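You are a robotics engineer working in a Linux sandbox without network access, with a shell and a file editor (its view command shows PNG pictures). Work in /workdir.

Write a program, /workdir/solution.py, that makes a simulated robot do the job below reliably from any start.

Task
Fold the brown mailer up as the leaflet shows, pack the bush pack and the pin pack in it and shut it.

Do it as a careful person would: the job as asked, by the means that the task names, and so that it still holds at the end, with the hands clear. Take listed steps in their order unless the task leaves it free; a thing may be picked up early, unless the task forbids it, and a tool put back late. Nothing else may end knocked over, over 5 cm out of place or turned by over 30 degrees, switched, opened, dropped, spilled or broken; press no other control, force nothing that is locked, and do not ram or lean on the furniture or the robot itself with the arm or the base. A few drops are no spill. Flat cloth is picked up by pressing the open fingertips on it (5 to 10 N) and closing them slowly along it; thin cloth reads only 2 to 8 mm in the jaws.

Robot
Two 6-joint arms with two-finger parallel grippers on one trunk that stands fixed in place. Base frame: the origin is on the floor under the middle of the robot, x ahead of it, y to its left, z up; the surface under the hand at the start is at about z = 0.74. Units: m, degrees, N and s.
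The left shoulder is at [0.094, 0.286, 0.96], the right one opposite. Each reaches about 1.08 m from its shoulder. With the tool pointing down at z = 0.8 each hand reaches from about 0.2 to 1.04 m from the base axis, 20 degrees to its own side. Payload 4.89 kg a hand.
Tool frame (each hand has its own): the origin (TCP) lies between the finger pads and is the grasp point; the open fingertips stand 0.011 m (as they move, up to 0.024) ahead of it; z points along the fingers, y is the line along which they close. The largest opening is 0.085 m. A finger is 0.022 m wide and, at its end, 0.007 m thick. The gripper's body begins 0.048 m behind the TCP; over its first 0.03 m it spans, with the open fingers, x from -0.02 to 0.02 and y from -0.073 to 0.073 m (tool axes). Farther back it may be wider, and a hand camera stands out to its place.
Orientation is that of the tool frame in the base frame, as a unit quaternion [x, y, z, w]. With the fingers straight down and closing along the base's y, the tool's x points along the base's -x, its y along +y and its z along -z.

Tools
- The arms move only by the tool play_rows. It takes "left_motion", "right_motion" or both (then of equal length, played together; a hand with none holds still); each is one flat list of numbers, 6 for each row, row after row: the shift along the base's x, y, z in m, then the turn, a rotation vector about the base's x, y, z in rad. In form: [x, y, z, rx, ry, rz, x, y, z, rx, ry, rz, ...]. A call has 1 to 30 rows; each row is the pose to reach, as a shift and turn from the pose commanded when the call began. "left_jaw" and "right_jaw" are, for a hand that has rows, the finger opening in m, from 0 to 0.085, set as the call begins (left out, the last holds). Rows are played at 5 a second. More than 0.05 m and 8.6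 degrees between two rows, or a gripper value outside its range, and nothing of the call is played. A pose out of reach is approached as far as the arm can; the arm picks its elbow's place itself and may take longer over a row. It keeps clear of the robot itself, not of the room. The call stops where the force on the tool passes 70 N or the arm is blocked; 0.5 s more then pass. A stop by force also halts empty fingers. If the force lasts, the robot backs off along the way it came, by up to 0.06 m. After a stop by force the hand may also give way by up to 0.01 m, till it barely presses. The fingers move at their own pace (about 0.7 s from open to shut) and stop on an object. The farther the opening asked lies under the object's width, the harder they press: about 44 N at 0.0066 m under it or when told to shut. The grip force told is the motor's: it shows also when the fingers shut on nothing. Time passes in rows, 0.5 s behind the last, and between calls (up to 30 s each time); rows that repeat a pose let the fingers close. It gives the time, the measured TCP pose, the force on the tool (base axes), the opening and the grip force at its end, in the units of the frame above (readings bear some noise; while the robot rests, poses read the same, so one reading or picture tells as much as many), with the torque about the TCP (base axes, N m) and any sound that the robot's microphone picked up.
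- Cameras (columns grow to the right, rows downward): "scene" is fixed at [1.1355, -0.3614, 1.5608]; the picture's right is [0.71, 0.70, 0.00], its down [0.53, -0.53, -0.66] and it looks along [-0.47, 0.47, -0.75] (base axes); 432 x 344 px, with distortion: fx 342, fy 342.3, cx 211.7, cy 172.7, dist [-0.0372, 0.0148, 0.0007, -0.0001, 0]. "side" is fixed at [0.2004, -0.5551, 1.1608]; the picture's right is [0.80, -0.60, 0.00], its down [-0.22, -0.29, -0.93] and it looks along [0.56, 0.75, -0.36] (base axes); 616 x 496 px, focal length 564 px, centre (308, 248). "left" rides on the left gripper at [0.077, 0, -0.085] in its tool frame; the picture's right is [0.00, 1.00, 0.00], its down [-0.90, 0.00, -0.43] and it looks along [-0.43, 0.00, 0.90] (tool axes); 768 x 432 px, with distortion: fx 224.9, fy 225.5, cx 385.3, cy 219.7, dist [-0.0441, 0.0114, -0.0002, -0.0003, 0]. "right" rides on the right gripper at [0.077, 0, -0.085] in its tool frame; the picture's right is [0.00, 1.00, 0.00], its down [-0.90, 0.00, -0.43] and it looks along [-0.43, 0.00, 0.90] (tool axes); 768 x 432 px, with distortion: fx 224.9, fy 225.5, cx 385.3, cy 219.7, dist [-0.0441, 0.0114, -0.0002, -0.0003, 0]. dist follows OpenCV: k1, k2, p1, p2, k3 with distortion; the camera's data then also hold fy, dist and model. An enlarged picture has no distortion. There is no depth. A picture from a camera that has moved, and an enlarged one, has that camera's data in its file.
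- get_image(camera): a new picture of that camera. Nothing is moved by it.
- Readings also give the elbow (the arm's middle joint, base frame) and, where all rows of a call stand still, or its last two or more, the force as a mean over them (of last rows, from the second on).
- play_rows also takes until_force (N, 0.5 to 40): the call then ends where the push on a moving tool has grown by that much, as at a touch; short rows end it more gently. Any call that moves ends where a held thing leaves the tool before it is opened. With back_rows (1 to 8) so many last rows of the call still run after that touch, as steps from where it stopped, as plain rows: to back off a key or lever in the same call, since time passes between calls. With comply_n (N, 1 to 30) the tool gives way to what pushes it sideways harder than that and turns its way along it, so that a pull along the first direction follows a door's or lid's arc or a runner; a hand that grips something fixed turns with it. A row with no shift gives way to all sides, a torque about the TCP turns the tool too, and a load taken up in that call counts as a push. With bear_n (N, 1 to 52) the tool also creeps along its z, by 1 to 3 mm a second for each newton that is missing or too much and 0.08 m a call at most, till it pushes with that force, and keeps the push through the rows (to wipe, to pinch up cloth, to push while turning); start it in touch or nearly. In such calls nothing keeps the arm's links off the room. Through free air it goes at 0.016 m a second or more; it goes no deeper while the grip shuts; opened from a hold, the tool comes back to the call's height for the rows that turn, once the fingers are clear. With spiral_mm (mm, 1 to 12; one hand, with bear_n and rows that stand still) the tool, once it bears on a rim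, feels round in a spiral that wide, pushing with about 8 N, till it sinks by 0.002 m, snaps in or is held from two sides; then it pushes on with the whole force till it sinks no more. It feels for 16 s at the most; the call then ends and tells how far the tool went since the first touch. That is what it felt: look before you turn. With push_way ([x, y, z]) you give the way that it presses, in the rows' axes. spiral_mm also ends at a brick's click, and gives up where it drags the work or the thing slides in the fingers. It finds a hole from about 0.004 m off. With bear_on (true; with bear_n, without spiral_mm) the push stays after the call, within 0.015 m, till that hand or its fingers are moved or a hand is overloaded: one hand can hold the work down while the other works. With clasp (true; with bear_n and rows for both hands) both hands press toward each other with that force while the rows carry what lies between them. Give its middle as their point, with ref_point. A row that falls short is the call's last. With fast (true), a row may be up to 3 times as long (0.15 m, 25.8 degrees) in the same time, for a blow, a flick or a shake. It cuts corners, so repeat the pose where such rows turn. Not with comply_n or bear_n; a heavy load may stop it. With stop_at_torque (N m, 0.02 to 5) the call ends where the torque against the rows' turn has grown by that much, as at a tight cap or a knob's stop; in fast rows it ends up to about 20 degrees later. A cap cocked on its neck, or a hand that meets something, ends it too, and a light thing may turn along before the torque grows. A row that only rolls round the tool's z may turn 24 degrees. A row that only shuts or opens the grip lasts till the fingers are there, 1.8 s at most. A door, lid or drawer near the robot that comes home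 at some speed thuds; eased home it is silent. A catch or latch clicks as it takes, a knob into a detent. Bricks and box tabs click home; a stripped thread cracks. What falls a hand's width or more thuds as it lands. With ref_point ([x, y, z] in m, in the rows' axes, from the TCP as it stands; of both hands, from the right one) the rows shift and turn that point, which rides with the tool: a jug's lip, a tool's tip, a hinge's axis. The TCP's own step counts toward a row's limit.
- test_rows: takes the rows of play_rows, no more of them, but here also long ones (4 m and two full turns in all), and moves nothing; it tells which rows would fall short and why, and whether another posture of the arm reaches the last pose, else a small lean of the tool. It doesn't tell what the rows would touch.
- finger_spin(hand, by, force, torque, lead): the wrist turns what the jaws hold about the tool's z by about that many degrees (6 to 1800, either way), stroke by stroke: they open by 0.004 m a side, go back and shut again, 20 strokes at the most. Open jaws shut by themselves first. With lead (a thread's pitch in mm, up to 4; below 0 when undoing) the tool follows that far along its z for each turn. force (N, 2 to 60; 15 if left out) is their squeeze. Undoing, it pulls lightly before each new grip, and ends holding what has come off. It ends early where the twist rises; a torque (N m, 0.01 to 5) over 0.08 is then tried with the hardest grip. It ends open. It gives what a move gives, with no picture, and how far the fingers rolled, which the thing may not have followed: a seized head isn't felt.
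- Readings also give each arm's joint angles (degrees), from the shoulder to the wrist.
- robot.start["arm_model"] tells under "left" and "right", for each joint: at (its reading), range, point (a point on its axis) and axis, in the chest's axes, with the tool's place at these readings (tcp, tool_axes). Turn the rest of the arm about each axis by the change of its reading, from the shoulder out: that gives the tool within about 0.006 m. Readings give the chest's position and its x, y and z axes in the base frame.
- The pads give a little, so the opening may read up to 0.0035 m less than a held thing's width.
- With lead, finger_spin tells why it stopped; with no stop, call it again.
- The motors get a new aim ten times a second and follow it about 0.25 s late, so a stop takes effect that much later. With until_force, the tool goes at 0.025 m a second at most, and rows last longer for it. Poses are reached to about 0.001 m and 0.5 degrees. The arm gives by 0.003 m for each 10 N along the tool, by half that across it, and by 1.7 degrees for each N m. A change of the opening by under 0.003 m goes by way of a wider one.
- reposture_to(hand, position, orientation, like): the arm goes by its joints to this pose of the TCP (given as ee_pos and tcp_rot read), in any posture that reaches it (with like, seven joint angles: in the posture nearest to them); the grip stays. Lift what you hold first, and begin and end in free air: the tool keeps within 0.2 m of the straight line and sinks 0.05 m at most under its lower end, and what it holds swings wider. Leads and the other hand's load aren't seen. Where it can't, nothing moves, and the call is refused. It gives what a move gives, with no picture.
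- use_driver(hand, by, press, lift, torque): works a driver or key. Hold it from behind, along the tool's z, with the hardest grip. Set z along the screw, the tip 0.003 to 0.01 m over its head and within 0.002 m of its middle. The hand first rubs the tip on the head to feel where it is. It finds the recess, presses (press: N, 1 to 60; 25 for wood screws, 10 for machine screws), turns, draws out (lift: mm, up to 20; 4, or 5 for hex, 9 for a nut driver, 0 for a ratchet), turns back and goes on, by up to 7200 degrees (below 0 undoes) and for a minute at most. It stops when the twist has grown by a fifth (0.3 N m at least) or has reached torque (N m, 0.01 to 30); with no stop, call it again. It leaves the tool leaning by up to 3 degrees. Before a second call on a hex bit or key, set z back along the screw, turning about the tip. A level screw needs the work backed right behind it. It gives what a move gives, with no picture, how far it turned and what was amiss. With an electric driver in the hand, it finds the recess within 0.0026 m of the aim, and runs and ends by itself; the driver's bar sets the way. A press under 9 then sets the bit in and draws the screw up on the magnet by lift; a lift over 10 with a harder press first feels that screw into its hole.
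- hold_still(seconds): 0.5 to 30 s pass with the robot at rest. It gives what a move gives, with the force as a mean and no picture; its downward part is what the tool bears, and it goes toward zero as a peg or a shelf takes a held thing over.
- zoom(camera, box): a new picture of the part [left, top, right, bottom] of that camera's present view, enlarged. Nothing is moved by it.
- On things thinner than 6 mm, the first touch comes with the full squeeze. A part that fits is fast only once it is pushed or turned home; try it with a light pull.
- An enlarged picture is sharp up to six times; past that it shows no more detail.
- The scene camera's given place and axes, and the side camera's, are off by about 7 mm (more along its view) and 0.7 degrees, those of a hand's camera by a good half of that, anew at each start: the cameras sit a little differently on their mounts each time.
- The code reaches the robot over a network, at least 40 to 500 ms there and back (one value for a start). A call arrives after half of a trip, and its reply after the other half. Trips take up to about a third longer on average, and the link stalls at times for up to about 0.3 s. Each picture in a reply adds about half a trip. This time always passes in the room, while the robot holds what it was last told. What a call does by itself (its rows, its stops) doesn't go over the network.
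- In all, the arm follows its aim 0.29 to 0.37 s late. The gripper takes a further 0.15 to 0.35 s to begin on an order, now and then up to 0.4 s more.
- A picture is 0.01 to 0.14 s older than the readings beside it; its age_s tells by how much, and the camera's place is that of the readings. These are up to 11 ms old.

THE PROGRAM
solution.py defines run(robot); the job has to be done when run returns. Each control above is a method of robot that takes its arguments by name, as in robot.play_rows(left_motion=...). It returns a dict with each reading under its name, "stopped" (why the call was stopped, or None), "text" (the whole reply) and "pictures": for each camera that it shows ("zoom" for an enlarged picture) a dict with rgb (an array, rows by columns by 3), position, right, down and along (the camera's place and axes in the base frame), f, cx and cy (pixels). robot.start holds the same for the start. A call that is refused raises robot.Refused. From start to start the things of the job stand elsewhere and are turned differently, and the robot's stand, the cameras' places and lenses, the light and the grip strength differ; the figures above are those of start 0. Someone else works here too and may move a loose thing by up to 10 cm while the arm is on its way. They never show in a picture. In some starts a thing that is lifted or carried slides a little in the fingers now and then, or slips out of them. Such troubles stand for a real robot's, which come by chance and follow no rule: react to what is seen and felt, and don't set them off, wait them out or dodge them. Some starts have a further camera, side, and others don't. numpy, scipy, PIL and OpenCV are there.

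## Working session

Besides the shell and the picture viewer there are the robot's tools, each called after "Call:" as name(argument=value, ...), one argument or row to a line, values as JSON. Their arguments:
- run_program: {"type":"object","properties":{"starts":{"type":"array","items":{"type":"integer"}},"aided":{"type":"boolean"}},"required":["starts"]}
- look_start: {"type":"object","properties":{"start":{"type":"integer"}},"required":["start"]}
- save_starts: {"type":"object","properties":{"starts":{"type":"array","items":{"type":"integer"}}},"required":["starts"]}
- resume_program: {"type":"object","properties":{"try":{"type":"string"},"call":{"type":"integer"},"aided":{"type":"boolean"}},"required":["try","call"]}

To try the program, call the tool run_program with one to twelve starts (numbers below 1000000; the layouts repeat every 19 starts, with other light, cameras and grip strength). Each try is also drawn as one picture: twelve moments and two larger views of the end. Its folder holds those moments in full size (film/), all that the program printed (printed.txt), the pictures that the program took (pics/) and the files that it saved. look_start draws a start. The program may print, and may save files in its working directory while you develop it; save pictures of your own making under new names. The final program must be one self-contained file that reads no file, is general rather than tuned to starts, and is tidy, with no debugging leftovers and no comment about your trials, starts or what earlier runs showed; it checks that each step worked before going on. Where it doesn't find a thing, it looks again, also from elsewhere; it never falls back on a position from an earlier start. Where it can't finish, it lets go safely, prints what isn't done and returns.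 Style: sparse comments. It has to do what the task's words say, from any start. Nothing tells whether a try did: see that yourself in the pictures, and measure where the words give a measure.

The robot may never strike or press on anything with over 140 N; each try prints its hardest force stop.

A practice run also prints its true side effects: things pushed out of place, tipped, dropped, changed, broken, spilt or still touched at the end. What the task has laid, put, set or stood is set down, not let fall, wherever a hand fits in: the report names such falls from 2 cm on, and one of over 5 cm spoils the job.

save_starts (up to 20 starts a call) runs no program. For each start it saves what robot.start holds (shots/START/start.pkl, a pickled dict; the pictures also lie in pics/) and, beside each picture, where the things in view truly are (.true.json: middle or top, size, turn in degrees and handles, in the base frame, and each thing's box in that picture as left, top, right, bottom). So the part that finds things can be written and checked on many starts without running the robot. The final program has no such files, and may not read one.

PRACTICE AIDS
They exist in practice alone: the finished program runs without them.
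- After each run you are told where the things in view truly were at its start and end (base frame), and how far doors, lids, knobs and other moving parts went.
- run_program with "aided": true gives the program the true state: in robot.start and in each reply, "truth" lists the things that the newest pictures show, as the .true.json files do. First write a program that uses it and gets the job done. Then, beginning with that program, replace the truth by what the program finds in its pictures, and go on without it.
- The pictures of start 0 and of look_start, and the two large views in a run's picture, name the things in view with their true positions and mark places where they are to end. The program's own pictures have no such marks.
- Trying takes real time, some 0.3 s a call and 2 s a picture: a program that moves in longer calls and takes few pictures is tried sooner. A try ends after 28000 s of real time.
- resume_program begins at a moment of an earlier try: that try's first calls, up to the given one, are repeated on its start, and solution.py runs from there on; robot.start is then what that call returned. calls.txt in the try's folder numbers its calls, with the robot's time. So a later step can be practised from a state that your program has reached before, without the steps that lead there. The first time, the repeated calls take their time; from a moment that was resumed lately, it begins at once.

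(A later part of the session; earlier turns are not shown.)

```bash
cd /workdir; cat src/b_see.py
```

```text
# ---------------------------------------------------------------- the mailer

def both_halves(half):
    return half + [(-x, y) for x, y in half[::-1]]


def cut_panels():
    """For each panel: its parent, a point on its crease, the way it leaves the crease, and its outline."""
    notch = [(10.5 * cs(a)[0], -109.4 + 10.5 * cs(a)[1]) for a in (80, 55, 25, 0)]
    corner = [(52.5 + 20 * cs(a)[0], 240.5 + 20 * cs(a)[1]) for a in (0, 30, 60, 90)]
    panels = {
        'floor': (None, (0, 0), Y, both_halves([(88.3, -51.5), (88.3, 51.5)])),
        'front wall': ('floor', (0, -51.5), -Y, both_halves(notch + [(85, -109.4), (85, -51.5)])),
        'back wall': ('floor', (0, 51.5), Y, both_halves([(85, 51.5), (85, 109.6)])),
        'lid': ('back wall', (0, 109.6), Y, both_halves([(77, 109.6), (77, 209)])),
        'flap': ('lid', (0, 209), Y, both_halves([(72.5, 209)] + corner))}
    ear = [(85, 55), (128, 55), (132, 59), (132, 92), (108, 106), (85, 107)]
    wing = [(77, 111), (87, 113), (100, 122), (112, 135), (125.5, 153), (125.5, 184), (77, 200)]
    inner = [(153.2, 48.3), (209.2, 45.5), (209.2, 9), (212.3, 9)]
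    for h in HANDS:
        for name, parent, outline in (
                ('front ear', 'front wall', [(x, -y) for x, y in ear]),
                ('back ear', 'back wall', ear),
                ('wing', 'lid', wing),
                ('outer wall', 'floor', [(88.3, 52.7), (146.4, 52.7), (146.4, -52.7), (88.3, -52.7)]),
                ('ridge', h + ' outer wall', [(146.4, 48.5), (153.2, 48.5), (153.2, -48.5), (146.4, -48.5)]),
                ('inner wall', h + ' ridge', inner + [(x, -y) for x, y in inner[::-1]])):
            outline = [(-SIDE[h] * x, y) for x, y in outline]
            panels[h + ' ' + name] = (parent, outline[0], -SIDE[h] * X, outline)
    return panels


PANELS = cut_panels()
CREASES = list(PANELS)[1:]


def unfold(M, angles):
    """The pose of each panel, and for each the creases (name, point, axis) that move it."""
    poses, chains = {'floor': lift(M, 1.5)}, {'floor': []}
    for name in CREASES:
        parent, at, way, _ = PANELS[name]
        T, p, axis = poses[parent], np.r_[at, 0] / 1000, np.cross(way, Z)
        R = rot(axis, angles[name])
        poses[name] = T @ pose(p - R @ p, R)
        chains[name] = chains[parent] + [(name, point(T, at), T[:3, :3] @ axis)]
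    return poses, chains


def place(T, mm):
    return np.asarray(mm, float) @ T[:3, :np.shape(mm)[-1]].T / 1000 + T[:3, 3]


def rim_of(outline):
    """Points along an outline, each with the outline's direction and outward normal there."""
    corners, rows = np.array(outline, float), []
    sense = np.sign(cv2.contourArea(corners.astype(np.float32), True))
    for a, b in zip(corners, np.roll(corners, -1, 0)):
        count, way = int(np.linalg.norm(b - a) / 5), unit(b - a)
        rows += [[a + (b - a) * (i + 0.5) / count, way, sense * way[::-1] * [1, -1]] for i in range(count)]
    return np.array(rows).transpose(1, 0, 2)


def filling_of(outline, step=22):
    corners = np.array(outline, np.float32)
    xs, ys = [span(a + 3, b - 3, step) for a, b in zip(corners.min(0), corners.max(0))]
    return np.array([(x, y) for x in xs for y in ys if cv2.pointPolygonTest(corners, (x, y), True) > 2])


RIMS = {name: rim_of(panel[3]) for name, panel in PANELS.items()}
FILLINGS = {name: filling_of(panel[3]) for name, panel in PANELS.items()}


# ---------------------------------------------------------------- seeing

class View:
    """A hand camera's picture. mount is that camera's shift (m) and turn (rad) from its given place."""

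    def __init__(self, picture, hand, mount):
        self.picture, self.hand, self.mount = picture, hand, mount
        self.rgb = picture['rgb'].astype(np.float32) + 2
        smooth = cv2.GaussianBlur(self.rgb, (0, 0), 0.7)
        warmth, lit = np.log(smooth[..., 0] / smooth[..., 2]), smooth.mean(2) > 60
        bluest = lit & (warmth < np.percentile(warmth[lit], 4) + 0.15)
        tint = smooth / np.median(smooth[bluest], 0)
        warmth, bright = np.log(tint[..., 0] / tint[..., 2]), tint.mean(2)
        rows, columns = np.indices(bright.shape)
        x, y = abs(columns - picture['cx']) / picture['f'], (rows - picture['cy']) / picture['f']
        past_fingers = (y < 0.12) | (y < 0.64) & (x < 0.3)

        def mask(pixels, darkest):
            return (pixels & (bright > darkest) & past_fingers).astype(np.float32)
        self.yellow = mask(tint[..., 1] > 1.9 * tint[..., 2], 0.3)
        self.blue = mask(warmth < -0.16, 0.1)
        self.white = mask((warmth > 0.15) & (warmth < 0.62), 0.55)
        self.card = mask(warmth > 0.64, 0.2) * (1 - self.yellow)
        self.table = mask(abs(warmth) < 0.16, 0.2)
        self.top = mask(abs(warmth) < 0.16, 0.65)
        self.ground = np.maximum(self.table, mask(warmth < 0.6, 0.42))
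        self.evidence = self.card - cv2.erode(self.ground, np.ones((5, 5)))

    def camera(self):
        axes = np.column_stack([self.picture[k] for k in ('right', 'down', 'along')])
        return self.picture['position'] + axes @ self.mount[:3], axes @ Rotation.from_rotvec(self.mount[3:]).as_matrix()

    def pixels(self, P):
        position, axes = self.camera()
        c, d = self.picture, (P - position) @ axes
        x, y = [np.clip(d[..., i] / np.maximum(d[..., 2], 1e-3), -3, 3) for i in (0, 1)]
        k1, k2, p1, p2, k3 = c.get('dist', np.zeros(5))
        r = x * x + y * y
        g = 1 + r * (k1 + r * (k2 + r * k3))
        x, y = x * g + 2 * p1 * x * y + p2 * (r + 2 * x * x), y * g + 2 * p2 * x * y + p1 * (r + 2 * y * y)
        return np.stack([c['cx'] + c['f'] * x, c['cy'] + c.get('fy', c['f']) * y], -1) - 0.5

    def silhouette(self, poses):
        mask = np.zeros(self.card.shape, np.uint8)
        for name, T in poses.items():
            for z in (-1.5, 1.5):
                corners = self.pixels(place(T, [(x, y, z) for x, y in PANELS[name][3]]))
                cv2.fillPoly(mask, [np.round(corners * 8).astype(np.int32)], 1, shift=3)
        return mask.astype(np.float32)

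    def overlap(self, poses):
        return float(np.sum(self.silhouette(poses) * self.evidence))

    def outline(self, poses):
        """Points of the panels' rims that stand against the background, with the outward normal in the picture."""
        mask, found = self.silhouette(poses), []
        for name, T in poses.items():
            spots, ways, outward = RIMS[name]
            P = place(T, spots)
            uv = self.pixels(P)
            tangent, out = [self.pixels(place(T, spots + d)) - uv for d in (ways, outward)]
            n = tangent[:, ::-1] * [1, -1] / np.maximum(np.linalg.norm(tangent, axis=1, keepdims=True), 1e-9)
            n *= np.where(np.sum(n * out, 1, keepdims=True) < 0, -1, 1)
            face = np.sign(np.sum(n * (self.pixels(P + T[:3, 2] / 1000) - uv), 1, keepdims=True))
            found.append((np.full(len(P), name), P + face * T[:3, 2] * 0.0015, n))
        names, P, n = map(np.concatenate, zip(*found))
        uv = self.pixels(P)
        clear = (sample(mask, uv + 2.5 * n) + sample(mask, uv + 5 * n) < 0.2) & (sample(mask, uv - 3 * n) > 0.5)
        return names[clear], P[clear], n[clear]

    def edges(self, uv, n, within):
        """How many pixels along n the nearest step from card to background lies; NaN where there is none."""
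        def across(image, offsets):
            return sample(image, uv[:, None] + n[:, None] * offsets[..., None])
        t = np.arange(-within, within + 0.1, 0.5)
        step = np.minimum.reduce([across(self.card, t - 2), across(self.card, t - 3),
                                  across(self.ground, t + 2), across(self.ground, t + 3)]) > 0.6
        offset = t[np.argmax(step * (2 * within - abs(t)), 1)]
        for _ in range(3):
            colours = across(self.rgb, offset[:, None] + np.linspace(-2.5, 2.5, 11))
            ends = colours[:, [0, -1]]
            blends = np.linalg.solve(ends @ ends.transpose(0, 2, 1) + 5 * np.eye(2), ends @ colours.transpose(0, 2, 1))
            offset = offset + 2.75 - 0.5 * np.clip(blends[:, 1], 0, 1).sum(1)
        return np.where(step.any(1), offset, np.nan)


def sample(image, uv):
    rows = np.asarray(uv, np.float32).reshape(len(uv), -1, 2)
    return cv2.remap(image, rows, None, cv2.INTER_LINEAR).reshape(uv.shape[:-1] + image.shape[2:])


def fit(views, M, expected, calibrate=False):
    """Moves the model till its outline lies on the pictured one; with calibrate, the cameras' mounts too.

    Returns the pose, the angles, and the share of the outline that agrees in the worst view.
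    """
    angles, poses = dict(expected), unfold(M, expected)[0]
    slack = [0.1 if calibrate else 1 if poses[k][2, 2] > 0.99 else 5 for k in CREASES]
    mounts, first = {v.hand: v.mount for v in views}, 3 + len(CREASES)
    doubt = np.r_[0.02, 0.02, 0.1, np.radians(slack), np.tile([0.005] * 3 + [0.007] * 3, 2) * (calibrate or 1e-6)]
    for within in (14, 14, 10, 7, 5, 3, 3, 3):
        poses, chains = unfold(M, angles)
        off = np.r_[0, 0, 0, np.radians([angles[k] - expected[k] for k in CREASES]),
                    calibrate * np.ravel([mounts.get(h, np.zeros(6)) for h in HANDS])]
        A, b, shares = np.diag(doubt ** -2), -off / doubt ** 2, []
        for v in views:
            names, P, n = v.outline(poses)
            if len(P) == 0:
                continue
            uv, (position, axes) = v.pixels(P), v.camera()
            slope = np.column_stack([np.sum(n * (v.pixels(P + 1e-4 * e) - uv), 1) * 1e4 for e in np.eye(3)])
            J, column = np.zeros((len(P), len(doubt))), first + 6 * HANDS.index(v.hand)
            J[:, :3] = np.c_[slope[:, :2], np.cross(P - M[:3, 3], slope)[:, 2]]
            J[:, column:column + 6] = -np.c_[slope @ axes, np.cross(P - position, slope) @ axes]
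            for name in set(names):
                on = names == name
                for crease, at, axis in chains[name]:
                    J[on, 3 + CREASES.index(crease)] = np.cross(P[on] - at, slope[on]) @ axis
            miss = v.edges(uv, n, within)
            weight = np.nan_to_num(1 / (1 + (4 * miss / within) ** 2)) / (0.3 * within) ** 2
            A, b = A + J.T @ (J * weight[:, None]), b + J.T @ (weight * np.nan_to_num(miss))
            inner, outer = [sample(v.card + v.ground, uv + k * n) > 0.6 for k in (-3, 3)]
            judged = inner & outer | (abs(miss) < 1.5)
            if judged.sum() > 50:
                shares.append(np.mean(abs(miss[judged]) < 1.5))
        step = np.linalg.solve(A, b)
        M = on_table(*(M[:2, 3] + step[:2]), yaw_of(M) + np.degrees(step[2]))
        angles = {k: angles[k] + a for k, a in zip(CREASES, np.degrees(step[3:first]))}
        for h, mount in mounts.items():
            mount += calibrate * step[first:].reshape(2, 6)[HANDS.index(h)]
    return M, angles, min(shares, default=0)


def search(views, M, angles, distance, angle):
    """The pose within distance (m) and angle of M at which the model covers most card and least background."""
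    poses = unfold(np.eye(4), angles)[0]
    P = 1000 * np.vstack([place(poses[name], spots) for name, spots in FILLINGS.items() if len(spots)])
    for far, step, wide, turn_step in ((distance, 0.02, angle, 10), (0.02, 0.004, 10, 2.5)):
        steps = span(-far, far, step)
        shifts, best = np.array([(x, y, 0) for x in steps for y in steps]), []
        for yaw in yaw_of(M) + span(-wide, wide, turn_step):
            points = place(on_table(*M[:2, 3], yaw), P) + shifts[:, None]
            scores = sum(sample(v.card - v.ground, v.pixels(points)).sum(1) for v in views)
            best.append((scores.max(), *(M[:2, 3] + shifts[scores.argmax(), :2]), yaw))
        M = on_table(*max(best)[1:])
    return M


def read_creases(views, M, before, expected):
    """All angles after a fold. Those of the worked creases are the expected ones unless the pictures say otherwise."""
    def score(angles):
        poses = unfold(M, angles)[0]
        surprise = sum(min(60, 20 * abs(angles[k] - a)) + 0.3 * abs(angles[k] - a) for k, a in expected.items())
        return sum(v.overlap(poses) for v in views) - surprise
    readings = []
    for angles in ({**before, **expected}, before):
        for crease, a in expected.items():
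            angles = max(({**angles, crease: b} for b in [a, *range(-32, max(a, 50), 8)]), key=score)
        readings.append(angles)
    return max(readings, key=score)


def ground_plan(corner, size, z, cell):
    """A grid of points at height z, with rows along the base's y and columns along its x."""
    xs, ys = [a + np.arange(0, length, cell) for a, length in zip(corner, size)]
    return np.stack(np.broadcast_arrays(xs[None], ys[:, None], z), -1)


def table_edge(views):
    """The x that best parts the floor, seen before it, from the table top behind it."""
    grid = ground_plan((0.35, -0.4), (0.55, 0.8), TABLE, 0.002)
    balance = np.cumsum(sum(sample(v.top + v.table - v.ground, v.pixels(grid)).sum(0) for v in views))
    return grid[0, balance.argmin(), 0] if balance.min() < -2000 else None


PACKS = {'pin pack': (92, 44), 'bush pack': (82, 54)}


def find_pack(view, name, around, radius, floor=0):
    """Matches a white label in a coloured rim on the plane of the pack's top. Returns the score and the pose."""
    cell, half = 0.002, 34
    margin = np.full(2, half * cell) + radius
    grid = ground_plan(around[:2] - margin, 2 * margin, TABLE + (floor + 16) / 1000, cell)
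    uv = view.pixels(grid)
    colour, white = sample(view.yellow if name == 'pin pack' else view.blue, uv), sample(view.white, uv)
    beside = sample(np.maximum.reduce([view.table, view.card, view.yellow, view.blue]), uv)
    layers = np.maximum(white, 0.7 * colour), np.maximum(colour, 0.4 * white), beside
    y, x = 1000 * cell * (np.indices((2 * half + 1,) * 2) - half)
    best = []
    for yaw in range(-90, 90, 4):
        c, s = cs(yaw)
        out = np.maximum(abs(c * x + s * y) - PACKS[name][0] / 2, abs(c * y - s * x) - PACKS[name][1] / 2)
        score = 1
        for layer, zone in zip(layers, (out < -8, (out > -6) & (out < 0), (out > 1) & (out < 9))):
            score = score * cv2.matchTemplate(layer, (zone / zone.sum()).astype(np.float32), cv2.TM_CCORR)
        row, column = np.unravel_index(score.argmax(), score.shape)
        best.append((score.max(), *grid[row + half, column + half, :2], yaw))
    return max(best)[0], on_table(*max(best)[1:])
```

```bash
cd /workdir; cat src/c_job.py
```

```text
# ---------------------------------------------------------------- hand movements

def along(angle):
    """The direction of the lid, or of its flap, at that angle forward of upright."""
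    c, s = cs(angle)
    return np.array([0, -s, c])


def on_lid(angle, r=99.4):
    return np.array([0, 51.5, 59.6]) + r * along(angle)


class Moves(Arms):
    """Single hand movements on the mailer at self.M. The left hand works at its -X side, the right at +X."""

    def press(self, hand, T, gap, sink=7, high=60):
        self.move(hand, [lift(T, high), lift(T, 8)], gap)
        self.move(hand, lift(T, -sink), step=4, hold=1)

    def slide(self, goal, spots):
        M = self.M
        base = blend(M, goal, 0.5)[:3, :3].T
        grips = {h: tool(np.eye(4), [*p, 3], base @ [-0.1, 0.3 * SIDE[h], 1], base @ -X, touch=Z)
                 for h, p in spots.items()}

        def path(*stations):
            return {h: [lift(T @ grip, z) for T, z in stations] for h, grip in grips.items()}
        self.go({**HOME, **path((M, 120), (M, 8))}, dict.fromkeys(grips, 0))
        self.go(path((M, -4.5)), step=4, hold=1)
        self.go(path(*[(blend(M, goal, t), -4.5) for t in np.linspace(0.1, 1, 10)]), step=12, turn_step=5, hold=1)
        self.go(path((goal, 50)), step=20)
        self.M = goal

    def carry(self, hand, goal):
        """Takes the blank by its upright lid flap and slides it to the goal."""
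        grip = tool(np.eye(4), [0, 55, 185], Z, -X, 3)
        M, T = self.M, self.M @ grip
        self.move(hand, lift(T, 55), 85)
        self.move(hand, T, step=20)
        self.jaw(hand, 0, 5)
        self.move(hand, [lift(blend(M, goal, t) @ grip, 1) for t in np.linspace(0.1, 1, 10)],
                  step=20, turn_step=6, hold=1)
        self.jaw(hand, 60, 3)
        self.move(hand, lift(self.aim[hand], 45))
        self.M = goal

    def overbend(self, arc, start, top, away):
        """The left hand folds a wall well past upright, so that it springs back to upright."""
        self.move('left', [arc(a) for a in span(start, 143, 5)], step=10, hold=1)
        self.move('left', [arc((143 + top) / 2), lift(arc(top), -12)], step=3)
        self.wait(8)
        self.move('left', arc(143), step=4)
        self.move('left', [arc(a) for a in np.r_[span(143, 100), span(96, 80, 2), 70, 65]])
        holder = self.aim['right']
        self.go({'left': [arc(65, 40), lift(arc(65, 70), 60), lift(arc(65, 70), 170)],
                 'right': [lift(holder, 30), shift(self.M, holder, away), lift(shift(self.M, holder, away), 110)]})

    def back_wall(self):
        M = self.M

        def at(a, r, x, tilt, slant, back):
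            c, s = cs(a)
            u, out = np.array([0, c, s]), np.array([0, s, -c])
            up = unit(-X * cs(tilt)[0] + out * cs(tilt)[1] + slant * u)
            return tool(M, np.array([x, 51.5, 1.5]) + r * u + 1.5 * out + back * up, up, out, touch=out)

        def wing(a, back=0):
            return at(a, 112, np.interp(a, [0, 50], [-98, -76]), np.interp(a, [0, 90], [-24, 32]), 0.8, back)

        def wall(a, back=0):
            return at(a, 49, np.interp(a, [70, 125], [-60, -22]), np.interp(a, [36, 143], [10, 60]),
                      np.interp(a, [36, 143], [0.9, 0.4]), back)
        holder, under = tool(M, [20, -20, 3], Z, -Y, 75), lift(wing(0), -24)
        outside = shift(M, under, [-40, 35, 0])
        self.move('left', [lift(outside, 90), outside, under], 0)
        self.press('right', holder, 75)
        self.move('left', [wing(a) for a in span(0, 88, 5)], step=15, hold=1)
        self.move('left', [wing(a) for a in span(88, 30)] + [wing(30, 30), wall(30, 40), wall(30)])
        self.move('right', [lift(holder, 20), lift(holder, 50)], step=20)
        self.press('right', tool(M, [15, -98, 3], [0, -0.8, 1], -Y, 75, touch=Z), 75, high=50)
        self.overbend(wall, 30, 153, [0, -40, 100])

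    def front_wall(self):
        M = self.M

        def wall(a, back=0):
            c, s = cs(a)
            u, out = np.array([0, -c, s]), np.array([0, -s, -c])
            c, s = cs(np.interp(a, [0, 70, 146], [40, 42, 75]))
            up = unit([np.interp(a, [0, 90], [0, -0.45]), -c, s])
            tip = np.array([np.interp(a, [70, 130], [62, 45]), -51.5, 1.5]) + 49 * u + 1.5 * out + back * up
            return tool(M, tip, up, [0, -s, -c], touch=out)
        self.press('right', tool(M, [146, 12, 3], [0, -0.27, 1], -Y, 85, touch=Z), 85, sink=10, high=130)
        under = lift(wall(0), -18)
        outside = shift(M, under, [0, -24, 0])
        self.move('left', [lift(outside, 90), outside, under], 0)
        self.overbend(wall, 0, 150, [30, -20, 130])

    def front_grip(self, hand):
        sx = -SIDE[hand]
        return tool(self.M, [sx * 48, -51.5, 36], [sx * 0.35, 0, 1], sx * X, 3)

    def pinch_front(self, hand):
        T = self.front_grip(hand)
        self.move(hand, [lift(T, 110), lift(T, 45)], 40)
        self.move(hand, T, step=15)
        self.jaw(hand, 0)

    def raise_front(self, hand, mm):
        T = self.aim[hand]
        self.move(hand, lift(T, mm + 1000 * (self.front_grip(hand) - T)[2, 3]))

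    def leave_front(self, hand):
        T = self.aim[hand]
        self.jaw(hand, 40, 3)
        self.move(hand, [lift(T, 60), lift(T, 130), HOME[hand]])

    def drag(self, hand, goal):
        self.move(hand, goal @ np.linalg.inv(self.M) @ self.aim[hand], step=15, hold=1)
        self.M = goal

    def ear(self, hand, sy, top=156):
        M, sx = self.M, -SIDE[hand]

        def arc(a):
            c, s = cs(a)
            u, out = np.array([sx * c, -sy * s, 0]), np.array([sx * s, sy * c, 0])
            up = [sx, -0.25 * np.clip((a - 30) / 60, 0, 1) * (sy > 0), 0.75]
            return tool(M, np.array([sx * 85, sy * 51.5, 20]) + 36 * u + 1.5 * out, up, -Y, touch=out)

        def clear(T):
            return shift(M, T, [sx * 50, 0, 20])
        self.move(hand, [lift(clear(arc(-60)), 70), clear(arc(-60)), arc(-60)], 0)
        self.move(hand, [arc(a) for a in span(-60, top)], hold=1)
        self.wait(5)
        self.move(hand, [arc(a) for a in np.r_[span(top, 100, 10), span(96, 76, 4)]]
                  + [clear(arc(76)), lift(clear(arc(76)), 70)])

    def nudge_back_wall(self, hand):
        sx = -SIDE[hand]

        def at(x, y):
            return tool(self.M, [sx * x, y, 118], [sx, 0, 0.7], -Y, touch=Y)
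        self.move(hand, [at(170, 20), at(170, 100), at(110, 100)], 0)
        self.move(hand, at(110, 36), step=8, hold=1)
        self.move(hand, at(110, 62), step=3)
        self.move(hand, [at(110, 75), at(170, 75)])

    def raise_side(self, hand):
        M, sx = self.M, -SIDE[hand]
        ahead = np.interp(M[0, 3], [0.57, 0.67], [38, 55])

        def at(outer, inner):
            k = outer + inner
            u = [np.array([sx * cs(a)[0], 0, cs(a)[1]]) for a in (outer, outer + inner / 2, k)]
            out = np.array([sx * cs(k)[1], 0, -cs(k)[0]])
            tip = np.array([sx * 88, np.interp(k, [40, 120], [-36, -10]), 1.5])
            tip += 58 * u[0] + 7 * u[1] + 40 * u[2] + 1.5 * out
            az, el = cs(np.interp(k, [0, 90, 180], [ahead, 35, 15])), cs(np.interp(k, [0, 90, 180], [22, 30, 55]))
            up = [sx * az[0] * el[0], -az[1] * el[0], el[1]]
            return tool(M, tip, up, -Y - Z * np.interp(k, [0, 90], [1, 0]), touch=out)
        under = lift(at(0, 0), -22)
        outside = shift(M, under, [0, -35, 0])
        self.move(hand, [lift(outside, 70), outside, under], 0)
        self.move(hand, [at(a, 0) for a in span(0, 88, 4)], hold=1)
        self.move(hand, [at(90, a) for a in span(0, 100, 6)], hold=1)
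        self.move(hand, [at(90, 60), at(90, 20), at(70, 20), at(50, 20), at(35, 20)])

    def over_side(self, hand, x, z, gap):
        return tool(self.M, [-SIDE[hand] * x, -8, z], [0, -0.12, 1], -Y, gap)

    def roll_side(self, hand):
        """Forks the creased side and rolls its inner wall down into the box."""
        M, sx = self.M, -SIDE[hand]

        def fork(a, elevation):
            c, s = cs(a)
            up = np.array([sx * cs(elevation)[0], -0.12, cs(elevation)[1]])
            outer_finger = np.sign(frame(-up, -Y)[:, 1] @ (sx * X - Z))
            tip = [sx * (88 + 48 * c + 1.5 * s), -8, 1.5 + 48 * s - 1.5 * c]
            return tool(M, tip, up, -Y, 38, y=19 * outer_finger)
        self.move(hand, [shift(M, fork(35, 28), [sx * 40, 0, 15]), fork(35, 28)], 38)
        self.move(hand, [fork(a, 28 + (a - 35) * 0.3) for a in span(35, 90, 5)], hold=1)
        self.move(hand, [fork(90, e) for e in span(45, 88, 5)], hold=1)

    def latch_side(self, hand):
        """Squeezes the double wall together and presses its tab down into the slot."""
        def at(x, z, gap):
            return self.over_side(hand, x, z, gap)
        self.move(hand, at(71, 15, 38), step=5, hold=1)
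        self.move(hand, [at(79, 15, 24)] * 3, 24)
        self.move(hand, [at(85, z, 10) for z in (15, 16, 17, 18, 19, 19)], 7)
        self.move(hand, at(85, 5, 10), step=2, hold=2)
        self.move(hand, [at(85, 5, 10)] * 3 + [at(85, 12, 56)], 56)
        self.move(hand, [at(85, 80, 56), at(85, 130, 56)], step=20)

    def press_ridge(self, hand):
        self.move(hand, [self.over_side(hand, 84, z, 0) for z in (130, 66)], 0)
        self.move(hand, self.over_side(hand, 84, 53.5, 0), step=3, hold=2)
        self.move(hand, self.over_side(hand, 84, 130, 0))

    def wing(self, hand):
        M, sx = self.M, -SIDE[hand]
        up = np.array([sx, 0, 0.75])
        front_finger = np.sign(frame(-up, Z)[:, 1] @ -Y)

        def arc(a):
            c, s = cs(a)
            out, r = np.array([sx * s, c, 0]), np.interp(a, [50, 90], [40, 33])
            tip = np.array([sx * (77 + r * c), 52.5 - r * s, 112]) + 1.5 * out
            return tool(M, tip, up, Z, 40, touch=out, y=20 * front_finger)

        def jaws(x, y, gap):
            return tool(M, [sx * x, y, 106], up, Z, gap)
        start = shift(M, arc(-20), [sx * 50, 0, 20])
        self.move(hand, [lift(start, 90), start, arc(-20)], 40)
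        self.move(hand, [arc(a) for a in span(-20, 90)] + [jaws(55, 42, 40)], step=12, hold=1)
        self.move(hand, [jaws(55, 48, 12)] * 4, 12)
        self.wait(3)
        self.move(hand, [jaws(55, 42, 40)] * 4, 40)
        self.move(hand, jaws(95, 42, 40), step=8)
        self.move(hand, [jaws(150, 42, 40), lift(jaws(170, 42, 40), 100)])

    def pinch_side(self, hand):
        def at(out, gap):
            return tool(self.M, np.array([-SIDE[hand] * 85, -22, 38]) + out * along(24), along(24), -Y, gap)
        self.move(hand, [at(110, 32), at(40, 32)], 32)
        self.move(hand, at(0, 32), step=15)
        self.move(hand, [at(0, 10)] * 4, 0)

    def leave_side(self, hand):
        T = self.aim[hand]
        self.jaw(hand, 32, 3)
        self.move(hand, [T @ pose([0, 0, -0.05]), T @ pose([0, 0, -0.1])])

    def tuck_flap(self, hand):
        sx = -SIDE[hand]

        def fork(lid, flap, gap=3, out=0):
            u = along(lid + flap)
            return tool(self.M, on_lid(lid) + sx * 15 * X + (18 + out) * u, u, sx * X, gap)
        self.move(hand, [lift(fork(-8, 24, 50), 70), fork(-8, 24, 50)], 50)
        self.move(hand, [fork(-8, 24)] * 4, 0)
        self.move(hand, [fork(-8 - 44 * t, 24 + 76 * t) for t in np.linspace(0, 1, 20)], hold=10)
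        self.move(hand, [fork(-52 + 24 * t, 100 - 48 * t) for t in np.linspace(0, 1, 12)], hold=1)
        self.move(hand, [fork(-28, 53, 30)] * 3, 30)
        self.move(hand, fork(-28, 53, 30, 60))

    def lid_forward(self, hand):
        sx = -SIDE[hand]

        def at(a, x=55):
            out = along(a - 90)
            return tool(self.M, on_lid(a, 85) + sx * x * X + 1.5 * out, [sx, 0, 0.7], -Y, touch=out)
        self.move(hand, [lift(at(-50, 130), 100), at(-50, 130), at(-50)], 0)
        self.move(hand, [at(a) for a in span(-50, 25, 6)], hold=1)
        self.move(hand, [at(a) for a in span(25, -15, 4)] + [at(-15, 130), lift(at(-15, 130), 120)])

    def backstop(self, hand):
        sx, lean = -SIDE[hand], np.interp(self.M[0, 3], [0.71, 0.76], [0.4, 0.22])

        def at(x, y, z):
            return tool(self.M, [sx * x, y, z], [sx, lean, 0.8], -Y, touch=Y)
        self.move(hand, [shift(self.M, self.aim[hand], [sx * 90, 0, 0]), at(150, 72, 70), at(25, 72, 28)], 0)
        self.move(hand, at(25, 53, 28), step=6)

    def shut(self, hand, rest):
        """Keeps the flap bent between the open jaws while they bring the lid down, then presses the lid home."""
        M, sx, other = self.M, -SIDE[hand], OTHER[hand]
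        lean = max(rest, 0)

        def push(flap):
            tip = on_lid(rest) + 38 * along(rest + flap) + 1.5 * along(rest + flap - 90) - 25 * along(lean + 90)
            return tool(M, tip - sx * 10 * X, along(lean), sx * X, 50)

        def straddle(lid, flap, tilt):
            corner = on_lid(lid) + 1.5 * (along(lid - 90) + along(lid + flap - 90)) / (1 + cs(flap)[0])
            legs = np.column_stack([along(lid), along(lid + flap)])[1:]
            r = np.linalg.solve(legs, 34 * along(tilt + 90)[1:])[0]
            return tool(M, corner - r * along(lid) + 17 * along(tilt + 90) - sx * 10 * X, along(tilt), sx * X, 34)

        def above(y, z, gap):
            return tool(M, [-sx * 10, y, z], Z, sx * X, gap)

        def front(y, z):
            return tool(M, [-sx * 25, y, z], [0, -0.35, 1], sx * X, touch=-Y)

        def press_lid():
            self.move(hand, above(-35, 56, 0), step=4, hold=8)
            self.move(hand, above(-35, 70, 0), step=3)
        self.move(hand, [lift(push(25), 60), push(25)], 50)
        self.move(hand, [push(a) for a in span(25, 110, 6)], hold=1)
        self.move(hand, [straddle(rest, 120, lean)] * 4, 34)
        self.leave_side(other)
        self.backstop(other)
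        self.move(hand, [straddle(a, 120, np.interp(a, [rest, 62], [lean, 35])) for a in span(rest, 62, 3)], hold=1)
        self.move(hand, [straddle(62 + 10 * t, 120 - 20 * t, 35 - 35 * t) for t in np.linspace(0, 1, 11)], hold=1)
        self.move(hand, [above(-45, 82, 60)] * 3, 60)
        self.move(hand, above(-45, 60, 60), step=4, hold=1)
        self.move(hand, above(-45, 85, 60), step=10)
        self.move(hand, [above(-35, 85, 0)] * 4, 0)
        press_lid()
        self.move(hand, [front(-78, 80), front(-78, 48)], step=15)
        self.move(hand, front(-51, 48), step=4, hold=3)
        self.move(hand, front(-66, 48), step=4)
        self.move(hand, [front(-70, 100), above(-35, 100, 0), above(-35, 75, 0)], step=20)
        press_lid()
        T = self.aim[other]
        self.go({hand: above(-35, 200, 0),
                 other: [shift(M, T, [-sx * 130, 12, 40]), shift(M, T, [-sx * 150, -60, 150])]})

    def put_in(self, hand, width, floor, middle):
        """Carries the held pack low to the box, over its front corner, and sets it down inside.

        On the box's floor it goes crosswise, since that deep the fingers only fit along the box.
        """
        M, sx = self.M, -SIDE[hand]
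        camera = -Y if floor < 10 else X * np.sign(self.aim[hand][:3, 0] @ M[:3, 0] or 1)

        def at(x, y, z):
            return tool(M, [x, y, z], Z, camera, width)
        self.move(hand, at(sx * 175, -35, 22), step=30, turn_step=6)
        if self.gap(hand) > width - 8:
            self.move(hand, [at(sx * 165, -35, 80), at(middle, -35, 80), at(middle, 1, 76), at(middle, 1, floor + 27)],
                      step=25, hold=1)
            if self.gap(hand) > width - 8:
                self.move(hand, at(middle, 1, floor + 5), step=2, until_force=4)
                self.jaw(hand, width + 7, 3)
            self.move(hand, [at(middle, -4, 65), at(middle, -35, 90)], step=25)
        self.move(hand, [lift(self.aim[hand], 40), at(sx * 110, -70, 200)])
```

```bash
cd /workdir; cat src/d_job.py src/f_run.py
```

```text
# ---------------------------------------------------------------- the job

MIDDLE = (0, 48)
PRESS_SPOTS = [(0, 235), (0, 165), (30, 235), (30, -80), (-30, -80)] + [
    (k * x, y) for k in (1, -1) for x, y in ((181, 0), (117, 0), (106, 76), (106, -76), (98, 163))]
FROM_ABOVE = [(-0.13, 0.16, 0.30), (-0.17, 0.12, 0.36), (-0.05, 0.22, 0.36)]
FROM_THE_SIDE = [(-0.08, 0.27, 0.17), (-0.14, 0.25, 0.22), (-0.13, 0.16, 0.30)]


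class Job(Moves):
    def __init__(self, robot):
        super().__init__(robot)
        self.mounts = {h: np.zeros(6) for h in HANDS}
        self.angles = self.seen = dict.fromkeys(CREASES, 0)
        self.M = self.edge = self.holder = None
        self.views, self.packs = [], {}

    # looking

    def photograph(self, poses):
        self.go(poses, dict.fromkeys(poses, 85), hold=2)
        for h in poses:
            self.aim[h] = blend(self.aim[h], self.at(h), 0.25)
        return [View(self.robot.get_image(camera=h)['pictures'][h], h, self.mounts[h]) for h in poses]

    def survey(self):
        """Finds the flat blank, the table's edge and the packs, and calibrates the hand cameras on the blank."""
        for x, height in ((0.75, 0.36), (0.68, 0.42), (0.82, 0.42)):
            for mount in self.mounts.values():
                mount[:] = 0
            views = self.photograph({h: viewpoint([x, 0.2 * k, TABLE], [-0.15, 0.1 * k, height]) for h, k in SIDE.items()})
            M = search(views, on_table(0.77, 0, 0), self.angles, 0.36, 180)
            middle = np.clip(point(M, MIDDLE), [0.6, -0.1, 0], [0.88, 0.1, 1])
            for h, k in SIDE.items():
                self.move(OTHER[h], HOME[OTHER[h]])
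                for offset, roll in (([-0.05, 0.05 * k, 0.27], 70), ([-0.1, 0.16 * k, 0.3], 0), ([-0.16, -0.03 * k, 0.24], -70)):
                    views += self.photograph({h: viewpoint(middle, offset, roll * k)})
            self.move('right', HOME['right'])
            self.M, _, share = fit(views, search(views, M, self.angles, 0.04, 20), self.angles, calibrate=True)
            self.views, self.edge = views, table_edge(views)
            if share > 0.75 and self.edge:
                break
        else:
            raise Trouble('the flat mailer was not found')
        for name in PACKS:
            found = (find_pack(v, name, np.array([self.edge + 0.22, 0]), [0.2, 0.65]) for v in views)
            P = next((P for score, P in found if score > 0.45), None)
            self.packs[name] = self.find(name) if P is None else P

    def look(self, expected=None, offsets=FROM_ABOVE):
        """Measures the mailer with the free hands. expected: the angles of the creases that were just worked."""
        expected = expected or {}
        flat = self.angles['back wall'] < 20 and not expected
        target = point(self.M, MIDDLE) if flat else self.M[:3, 3] + [0.02, 0, 0.03]
        for x, y, z in offsets:
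            views = self.photograph({h: viewpoint(target, [x, y * SIDE[h], z]) for h in HANDS if h != self.holder})
            hoped = {**self.angles, **expected}
            for guess, distance in ((hoped, 0), (hoped, 0.16), (self.angles, 0.16)):
                first = fit(views, search(views, self.M, guess, distance, 70) if distance else self.M, guess)
                angles = read_creases(views, first[0], self.angles, expected)
                M, seen, share = fit(views, first[0], angles)
                if first[2] > share + 0.04:
                    (M, seen, share), angles = first, guess
                if share > 0.78:
                    self.M, self.seen, self.views = M, seen, views
                    self.angles = {**angles, **{k: seen[k] for k in expected}}
                    return angles
        raise Trouble('the mailer could not be made out')

    def nearer_hand(self, p):
        return 'left' if p[1] > point(self.M, MIDDLE)[1] else 'right'

    def find(self, name):
        """Looks for a pack on the table: where it was last seen, then from higher up, then all over."""
        sweep = [np.array([self.edge + 0.18, y, TABLE]) for y in (-0.45, -0.2, 0.2, 0.45)]
        stands = [(p, 0.36) for p in (sweep if name == 'pin pack' else sweep[::-1])]
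        if name in self.packs:
            stands = [(self.packs[name][:3, 3], height) for height in (0.22, 0.34)] + stands
        for p, height in stands:
            hand = self.nearer_hand(p)
            self.move(OTHER[hand], HOME[OTHER[hand]])
            view, = self.photograph({hand: viewpoint(p, [-0.3 * height, 0.1 * height * SIDE[hand], height])})
            score, P = find_pack(view, name, p, 0.3)
            if score > 0.4:
                self.packs[name] = P
                return P
        raise Trouble('the %s was not found' % name)

    def in_box(self, name, floor):
        """The pack's place along the box if the last pictures show it inside, else None."""
        score, P = max((find_pack(v, name, self.M[:3, 3], 0.07, floor) for v in self.views), key=lambda found: found[0])
        x, y = 1000 * (np.linalg.inv(self.M) @ P)[:2, 3]
        return x if score > 0.3 and abs(x) < 55 and abs(y) < 35 else None

    # trying

    def back_off(self, hand):
        """Sets down what the hand carries, lets go and draws back."""
        self.aim[hand] = self.at(hand)
        if self.gap(hand) > 35 and self.last[hand + '_gripper_force'] > 15:
            self.move(hand, lift(self.aim[hand], 1000 * (TABLE + 0.028 - self.aim[hand][2, 3])), step=5, until_force=5)
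        if self.gap(hand) > 1.5:
            self.jaw(hand, min(self.gap(hand) + 12, 85), 3)
        if self.aim[hand][2, 3] < TABLE + 0.23:
            with suppress(Stopped):
                self.move(hand, self.aim[hand] @ pose([0, 0, -0.07]), step=25)
            T = self.aim[hand]
            with suppress(Stopped):
                self.move(hand, pose([max(T[0, 3], 0.5), T[1, 3], TABLE + 0.3], T[:3, :3]), step=25)
        self.move(hand, HOME[hand])

    def attempt(self, what, action, check, tries=3):
        for _ in range(tries):
            try:
                action()
            except Stopped:
                for hand in HANDS:
                    if hand != self.holder:
                        self.back_off(hand)
            if check():
                return
        raise Trouble('could not ' + what)

    def fold(self, action, expected, least, most=125):
        """Repeats the action till the first of the expected creases is seen between least and most."""
        crease = next(iter(expected))

        def stands():
            self.look(expected)
            return least < self.seen[crease] < most
        self.attempt('fold the ' + crease, action, stands)

    def lies_at(self, goal, distance, angle):
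        off = apart(self.M, goal)
        return off[0] < distance and off[1] < angle

    # the packs

    def take(self, name):
        """Picks a pack up from the table; returns the hand that holds it."""
        width = PACKS[name][1]
        for _ in range(5):
            P = self.find(name)
            hand = self.nearer_hand(P[:3, 3])

            def grip():
                camera = X * np.sign(P[:3, 0] @ self.aim[hand][:3, 0] or 1)
                return tool(P, [0, 0, 7], Z, camera, width)
            view, = self.photograph({hand: lift(grip(), 45)})
            before, (score, P) = P, find_pack(view, name, P[:3, 3], 0.14)
            if score > 0.35:
                self.packs[name] = P
            if score > 0.35 and apart(before, P)[0] < 0.015:
                self.move(hand, lift(grip(), 25), width + 26)
                self.move(hand, grip(), step=10, until_force=12)
                if apart(self.at(hand), grip())[0] < 0.006:
                    self.jaw(hand, 0)
                    if abs(self.gap(hand) - width) < 5:
                        self.move(hand, lift(self.aim[hand], 12), step=10, hold=1)
                        if self.gap(hand) > width - 8:
                            return hand
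                self.jaw(hand, 85)
            self.move(hand, lift(self.aim[hand], 60))
        raise Trouble('could not pick up the ' + name)

    def set_aside(self, name, zones, views):
        """Moves a pack that lies in the zones (middle, radius) to bare table outside them."""
        here = self.packs[name][:3, 3]
        hand = self.nearer_hand(here)

        def room(p):
            return min(np.hypot(*(p - middle)[:2]) - radius for middle, radius in zones)

        def bare(p):
            ring = p + [[0.06 * cs(a)[0], 0.06 * cs(a)[1], 0] for a in range(0, 360, 30)]
            seen = sum(sample(v.table, v.pixels(ring)) for v in views) > 0.5
            return np.all(seen | (np.linalg.norm(ring - here, axis=1) < 0.08))
        spots = [np.array([self.edge + x, SIDE[hand] * y, TABLE]) for x in span(0.1, 0.3, 0.02) for y in span(0.3, 0.56, 0.02)]
        spots = [p for p in spots if reach(hand, p) < 0.86 and bare(p)] or [here]
        enough = min(0, max(map(room, spots)))
        spot = min((p for p in spots if room(p) >= enough), key=lambda p: np.linalg.norm(p - here))

        def shift_pack():
            h = self.take(name)
            T = lift(self.aim[h], -12)
            goal = pose([*spot[:2], T[2, 3]], T[:3, :3])
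            self.move(h, [lift(goal, 12), lift(goal, 0.5)], step=25, hold=1)
            self.packs[name] = on_table(*spot[:2], 0)
            self.jaw(h, PACKS[name][1] + 26, 3)
            self.move(h, lift(goal, 60))
        if room(here) < enough - 0.005:
            self.attempt('set the %s aside' % name, shift_pack, lambda: room(self.find(name)[:3, 3]) > enough - 0.015)

    def pack(self, name, floor, middle):
        def put():
            hand = self.take(name)
            self.put_in(hand, PACKS[name][1], floor, middle)

        def inside():
            for offsets in (FROM_ABOVE, [(-0.06, 0.13, 0.34)]):
                self.look(offsets=offsets)
                if self.in_box(name, floor) is not None:
                    return True
        self.attempt('pack the ' + name, put, inside, 4)
        return np.clip(self.in_box(name, floor), -25, 25)

    # placing and holding the mailer

    def can_slide(self, goal, spots):
        for t in np.linspace(0, 1, 5):
            at = {h: point(blend(self.M, goal, t), p) for h, p in spots.items()}
            if any(p[0] < self.edge + 0.025 or reach(h, p) > 0.9 for h, p in at.items()):
                return False
            if len(at) == 2 and at['left'][1] - at['right'][1] < 0.18:
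                return False
        return point(goal, MIDDLE)[0] > self.edge + 0.03

    def steer(self, goal, hub):
        """Slides the flat blank under the fingertips to the goal, turning it about the hub on the way."""
        def about_hub(R):
            return pose(hub - point(pose([0, 0, 0], R), MIDDLE), R)
        pairs = [{'left': p, 'right': q} for p in PRESS_SPOTS for q in PRESS_SPOTS if np.hypot(*np.subtract(p, q)) > 230]
        pairs.sort(key=lambda spots: -np.hypot(*np.subtract(*spots.values())))
        singles = [{h: p} for p in [(0, 0), (0, 80), (0, -80), (117, 0), (-117, 0), (0, 160)] for h in HANDS]

        def one_slide():
            R, angle = self.M[:3, :3], apart(self.M, goal)[1]
            way = np.sign(turn(self.M, goal)[2])
            moves = [(goal, pairs)] + [(about_hub(rot(Z, way * a) @ R), pairs) for a in np.arange(min(angle, 70), 10, -5)]
            if np.linalg.norm(point(self.M, MIDDLE) - hub) > 0.06 and angle > 15:
                moves = []
            moves.append((about_hub(R), singles))
            move = next(((T, spots) for T, choices in moves for spots in choices if self.can_slide(T, spots)), None)
            if move is None:
                raise Trouble('the flat mailer is out of reach')
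            self.slide(*move)

        def there():
            self.look()
            return self.lies_at(goal, 0.006, 3)
        if not there():
            self.attempt('slide the flat mailer into place', one_slide, there, 14)

    def hold(self, hand, pinch, leave, thickness):
        """Pinches a wall with the hand; then the other hand, if it held the box, lets go."""
        def holds():
            if abs(self.gap(hand) - thickness) < 0.6 * thickness:
                return True
            leave(hand)
            self.look()
        self.move(OTHER[hand], self.aim[OTHER[hand]] if self.holder else HOME[OTHER[hand]])
        self.attempt('take hold of the mailer', lambda: pinch(hand), holds)
        if self.holder:
            self.leave_front(self.holder)
        self.holder = hand

    def hold_at(self, hand, goal):
        """Holds the box by its front wall and drags it to the goal."""
        def bring():
            if self.holder == hand and self.gap(hand) < 1.2:
                self.holder = None
                self.leave_front(hand)
                self.look()
            if self.holder != hand:
                self.hold(hand, self.pinch_front, self.leave_front, 3)
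            self.drag(hand, goal)

        def there():
            self.look()
            return self.lies_at(goal, 0.005, 3) and self.gap(hand) > 1.2
        self.attempt('drag the mailer into place', bring, there, 4)

    # folding

    def fold_ears(self, hand):
        ears = {hand + ' back ear': 1, hand + ' front ear': -1}

        def fold_them():
            for name, sy in ears.items():
                if self.seen[name] < 45:
                    self.ear(hand, sy)

        def folded():
            self.look(dict.fromkeys(ears, 90))
            return min(self.seen[name] for name in ears) > 45
        self.attempt('fold the %s ears' % hand, fold_them, folded)

    def fold_side(self, hand, goal):
        wall, other = hand + ' outer wall', OTHER[hand]
        folded = dict.fromkeys((wall, hand + ' ridge', hand + ' inner wall'), 90)

        def fold_it():
            if self.holder != other:
                self.hold_at(other, goal)
            # A front wall that sags over the table's edge leans in and catches the ridge.
            self.raise_front(other, 2.5)
            if self.seen[wall] < 25:
                self.raise_side(hand)
            if self.seen[wall] < 80:
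                self.heard = ''
                self.roll_side(hand)
            else:
                self.move(hand, [self.over_side(hand, 71, z, 38) for z in (150, 70)], 38)
            self.latch_side(hand)

        def stands():
            try:
                self.look(folded)
            except Trouble:
                self.holder = None
                self.leave_front(other)
                self.look(folded)
            return self.seen[wall] > 80

        def latched():
            if stands():
                self.press_ridge(hand)
                return stands() and 'click' in self.heard
        self.attempt('latch the %s side wall' % hand, fold_it, latched, 4)
        if self.holder:
            self.raise_front(other, 0)

    def fold_up(self):
        edge = self.edge
        flat = on_table(edge + 0.048, np.interp(edge, [0.55, 0.6, 0.65, 0.7], [-0.24, -0.18, -0.1, -0.06]), 0)
        hub, aside = np.array([edge + 0.105, -0.03, TABLE]), np.interp(edge, [0.55, 0.6], [0.08, 0])
        facing = on_table(min(edge + 0.075, 0.745), 0, -90)
        overhung = {h: on_table(edge + 0.019, -SIDE[h] * aside, -90) for h in HANDS}
        packing = on_table(min(edge + 0.11, 0.768), 0.08, -90)
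        start, views = point(self.M, MIDDLE), self.views
        zones = [(hub + t * (start - hub), 0.29) for t in span(0, 1, 0.25)] + [(T[:3, 3], 0.33) for T in overhung.values()]
        zones += [(flat[:3, 3], 0.24), (point(flat, (190, 0)), 0.14), (packing[:3, 3], 0.25)]
        for name in PACKS:
            self.set_aside(name, zones, views)
        self.steer(flat, hub)
        self.fold(self.back_wall, {'back wall': 91, 'left back ear': -25, 'right back ear': -25}, 79)

        def turn_round():
            if self.lies_at(facing, 0.04, 12):
                self.slide(facing, {'left': (-181, 0), 'right': (181, 0)})
            else:
                self.move('left', HOME['left'])
                self.carry('right', facing)

        def turned():
            self.look()
            return self.lies_at(facing, 0.006, 3)
        self.attempt('turn the mailer round', turn_round, turned, 6)
        self.fold(self.front_wall, {'front wall': 91, 'left front ear': -25, 'right front ear': -25}, 79)
        self.hold_at('left', on_table(edge + 0.019, 0, -90))
        self.fold_ears('right')
        self.hold_at('right', overhung['left'])
        self.fold_ears('left')
        self.fold(lambda: self.nudge_back_wall('left'), {'back wall': 91}, 84)
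        self.fold_side('left', overhung['left'])
        self.fold_side('right', overhung['right'])
        self.hold_at('left', packing)
        self.fold(lambda: self.wing('right'), {'right wing': 93}, 75)
        self.hold('right', self.pinch_side, self.leave_side, 9)
        self.look()
        self.fold(lambda: self.wing('left'), {'left wing': 93}, 75)
        self.fold(lambda: self.tuck_flap('left'), {'flap': 48, 'lid': -18}, 30)
        self.move('left', HOME['left'])
        self.leave_side('right')
        self.holder = None
        self.look()

    def fill(self):
        middle = self.pack('bush pack', 3, 0)
        self.pack('pin pack', 19, middle)

    def close(self):
        def shut_it():
            self.hold('right', self.pinch_side, self.leave_side, 9)
            self.fold(lambda: self.lid_forward('left'), {'lid': 3, 'flap': 42}, -7, 15)
            self.holder = None
            self.shut('left', self.seen['lid'] + self.seen['back wall'] - 90)

        def is_shut():
            angles = self.look({'lid': 90, 'flap': 89}, FROM_THE_SIDE)
            return angles['lid'] > 85 and self.seen['lid'] > 80 and angles['flap'] > 75
        self.attempt('shut the lid', shut_it, is_shut, 1)


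def run(robot):
    job = Job(robot)
    steps = [('finding the things', job.survey), ('folding the mailer', job.fold_up),
             ('packing it', job.fill), ('shutting it', job.close)]
    try:
        while steps:
            steps[0][1]()
            steps.pop(0)
    except (Trouble, robot.Refused) as trouble:
        print('Not done: %s (%s).' % (', '.join(name for name, _ in steps), trouble))
    for hand in sorted(HANDS, key=lambda h: h == job.holder):
        try:
            job.back_off(hand)
        except (Trouble, robot.Refused) as trouble:
            print('The %s hand could not draw back (%s).' % (hand, trouble))
```

```bash
cd /workdir; cat dev/lg.py; ls; ls tries 2>/dev/null | tail -8; python3 -m pyflakes solution.py 2>&1 | head; awk 'length > 120 {print FILENAME": "FNR": "length}' solution.py
```

```text
import sys,re
f=sys.argv[1]; a=int(sys.argv[2]) if len(sys.argv)>2 else 0; b=int(sys.argv[3]) if len(sys.argv)>3 else 9999; mode=sys.argv[4] if len(sys.argv)>4 else ''
last={}
for l in open('/workdir/runs/%s/log.txt'%f):
    n=int(l.split()[0])
    if not a<=n<=b: continue
    if l.split()[1]=='#':
        if 'n' not in mode: print(l.rstrip())
        continue
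    if mode=='#': continue
    head,_,rest=l.rstrip().partition(': ')
    rest,_,notes=rest.partition(' !! ')
    notes=notes.replace('the commanded pose is now the measured one','').replace('out of reach, approached as far as the arm can','OOR')
    notes=re.sub(r'stopped in row \d+ \(\w+ hand\): the held thing left the tool;','LEFT',notes); notes=re.sub(r'.*changed by as much.*','touch',notes)
    parts=rest.split(' |'); st=parts[0]; ang=dict(re.findall(r'(\w+)=(-?\d+)',st)); box=re.sub(r'\w+=-?\d+ ?','',st).strip()
    ch=' '.join('%s=%s'%(k,v) for k,v in ang.items() if abs(int(v)-last.get(k,0))>=2)
    last.update({k:int(v) for k,v in ang.items() if abs(int(v)-last.get(k,0))>=2})
    hands=[]
    for p in parts[1:]:
        m=re.match(r'(\w) p(\S+) F(\S+) g(\S+)(?: e(\S+))?',p); F=[float(x) for x in m.group(3).split(',')]; e=[float(x) for x in (m.group(5) or '0').split(',')]
        big=max(map(abs,F))>2.2 or max(map(abs,e))>3
        if big or mode=='v' or (0.5<float(m.group(4))<20): hands.append('%s p%s F%s g%s'%(m.group(1),','.join('%.0f'%float(x) for x in m.group(2).split(',')),','.join('%.0f'%x for x in F),m.group(4))+(' e'+','.join('%.0f'%x for x in e) if max(map(abs,e))>3 else ''))
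    box=box.replace(', ',',').replace('.0 t',' t').replace(' t0','').replace('0.','.')
    if mode=='b': hands=[]; 
    if ch or box or hands or notes or mode=='v': print(n,head.split(' ',2)[2].split('/')[-1],ch,box,*hands,notes[:150])
dev
pics
runs
shots
solution.py
src
start0
python3.13: No module named pyflakes
solution.py: 837: 123
solution.py: 842: 129
solution.py: 984: 127
solution.py: 1028: 121
solution.py: 1035: 122
solution.py: 1137: 123
```

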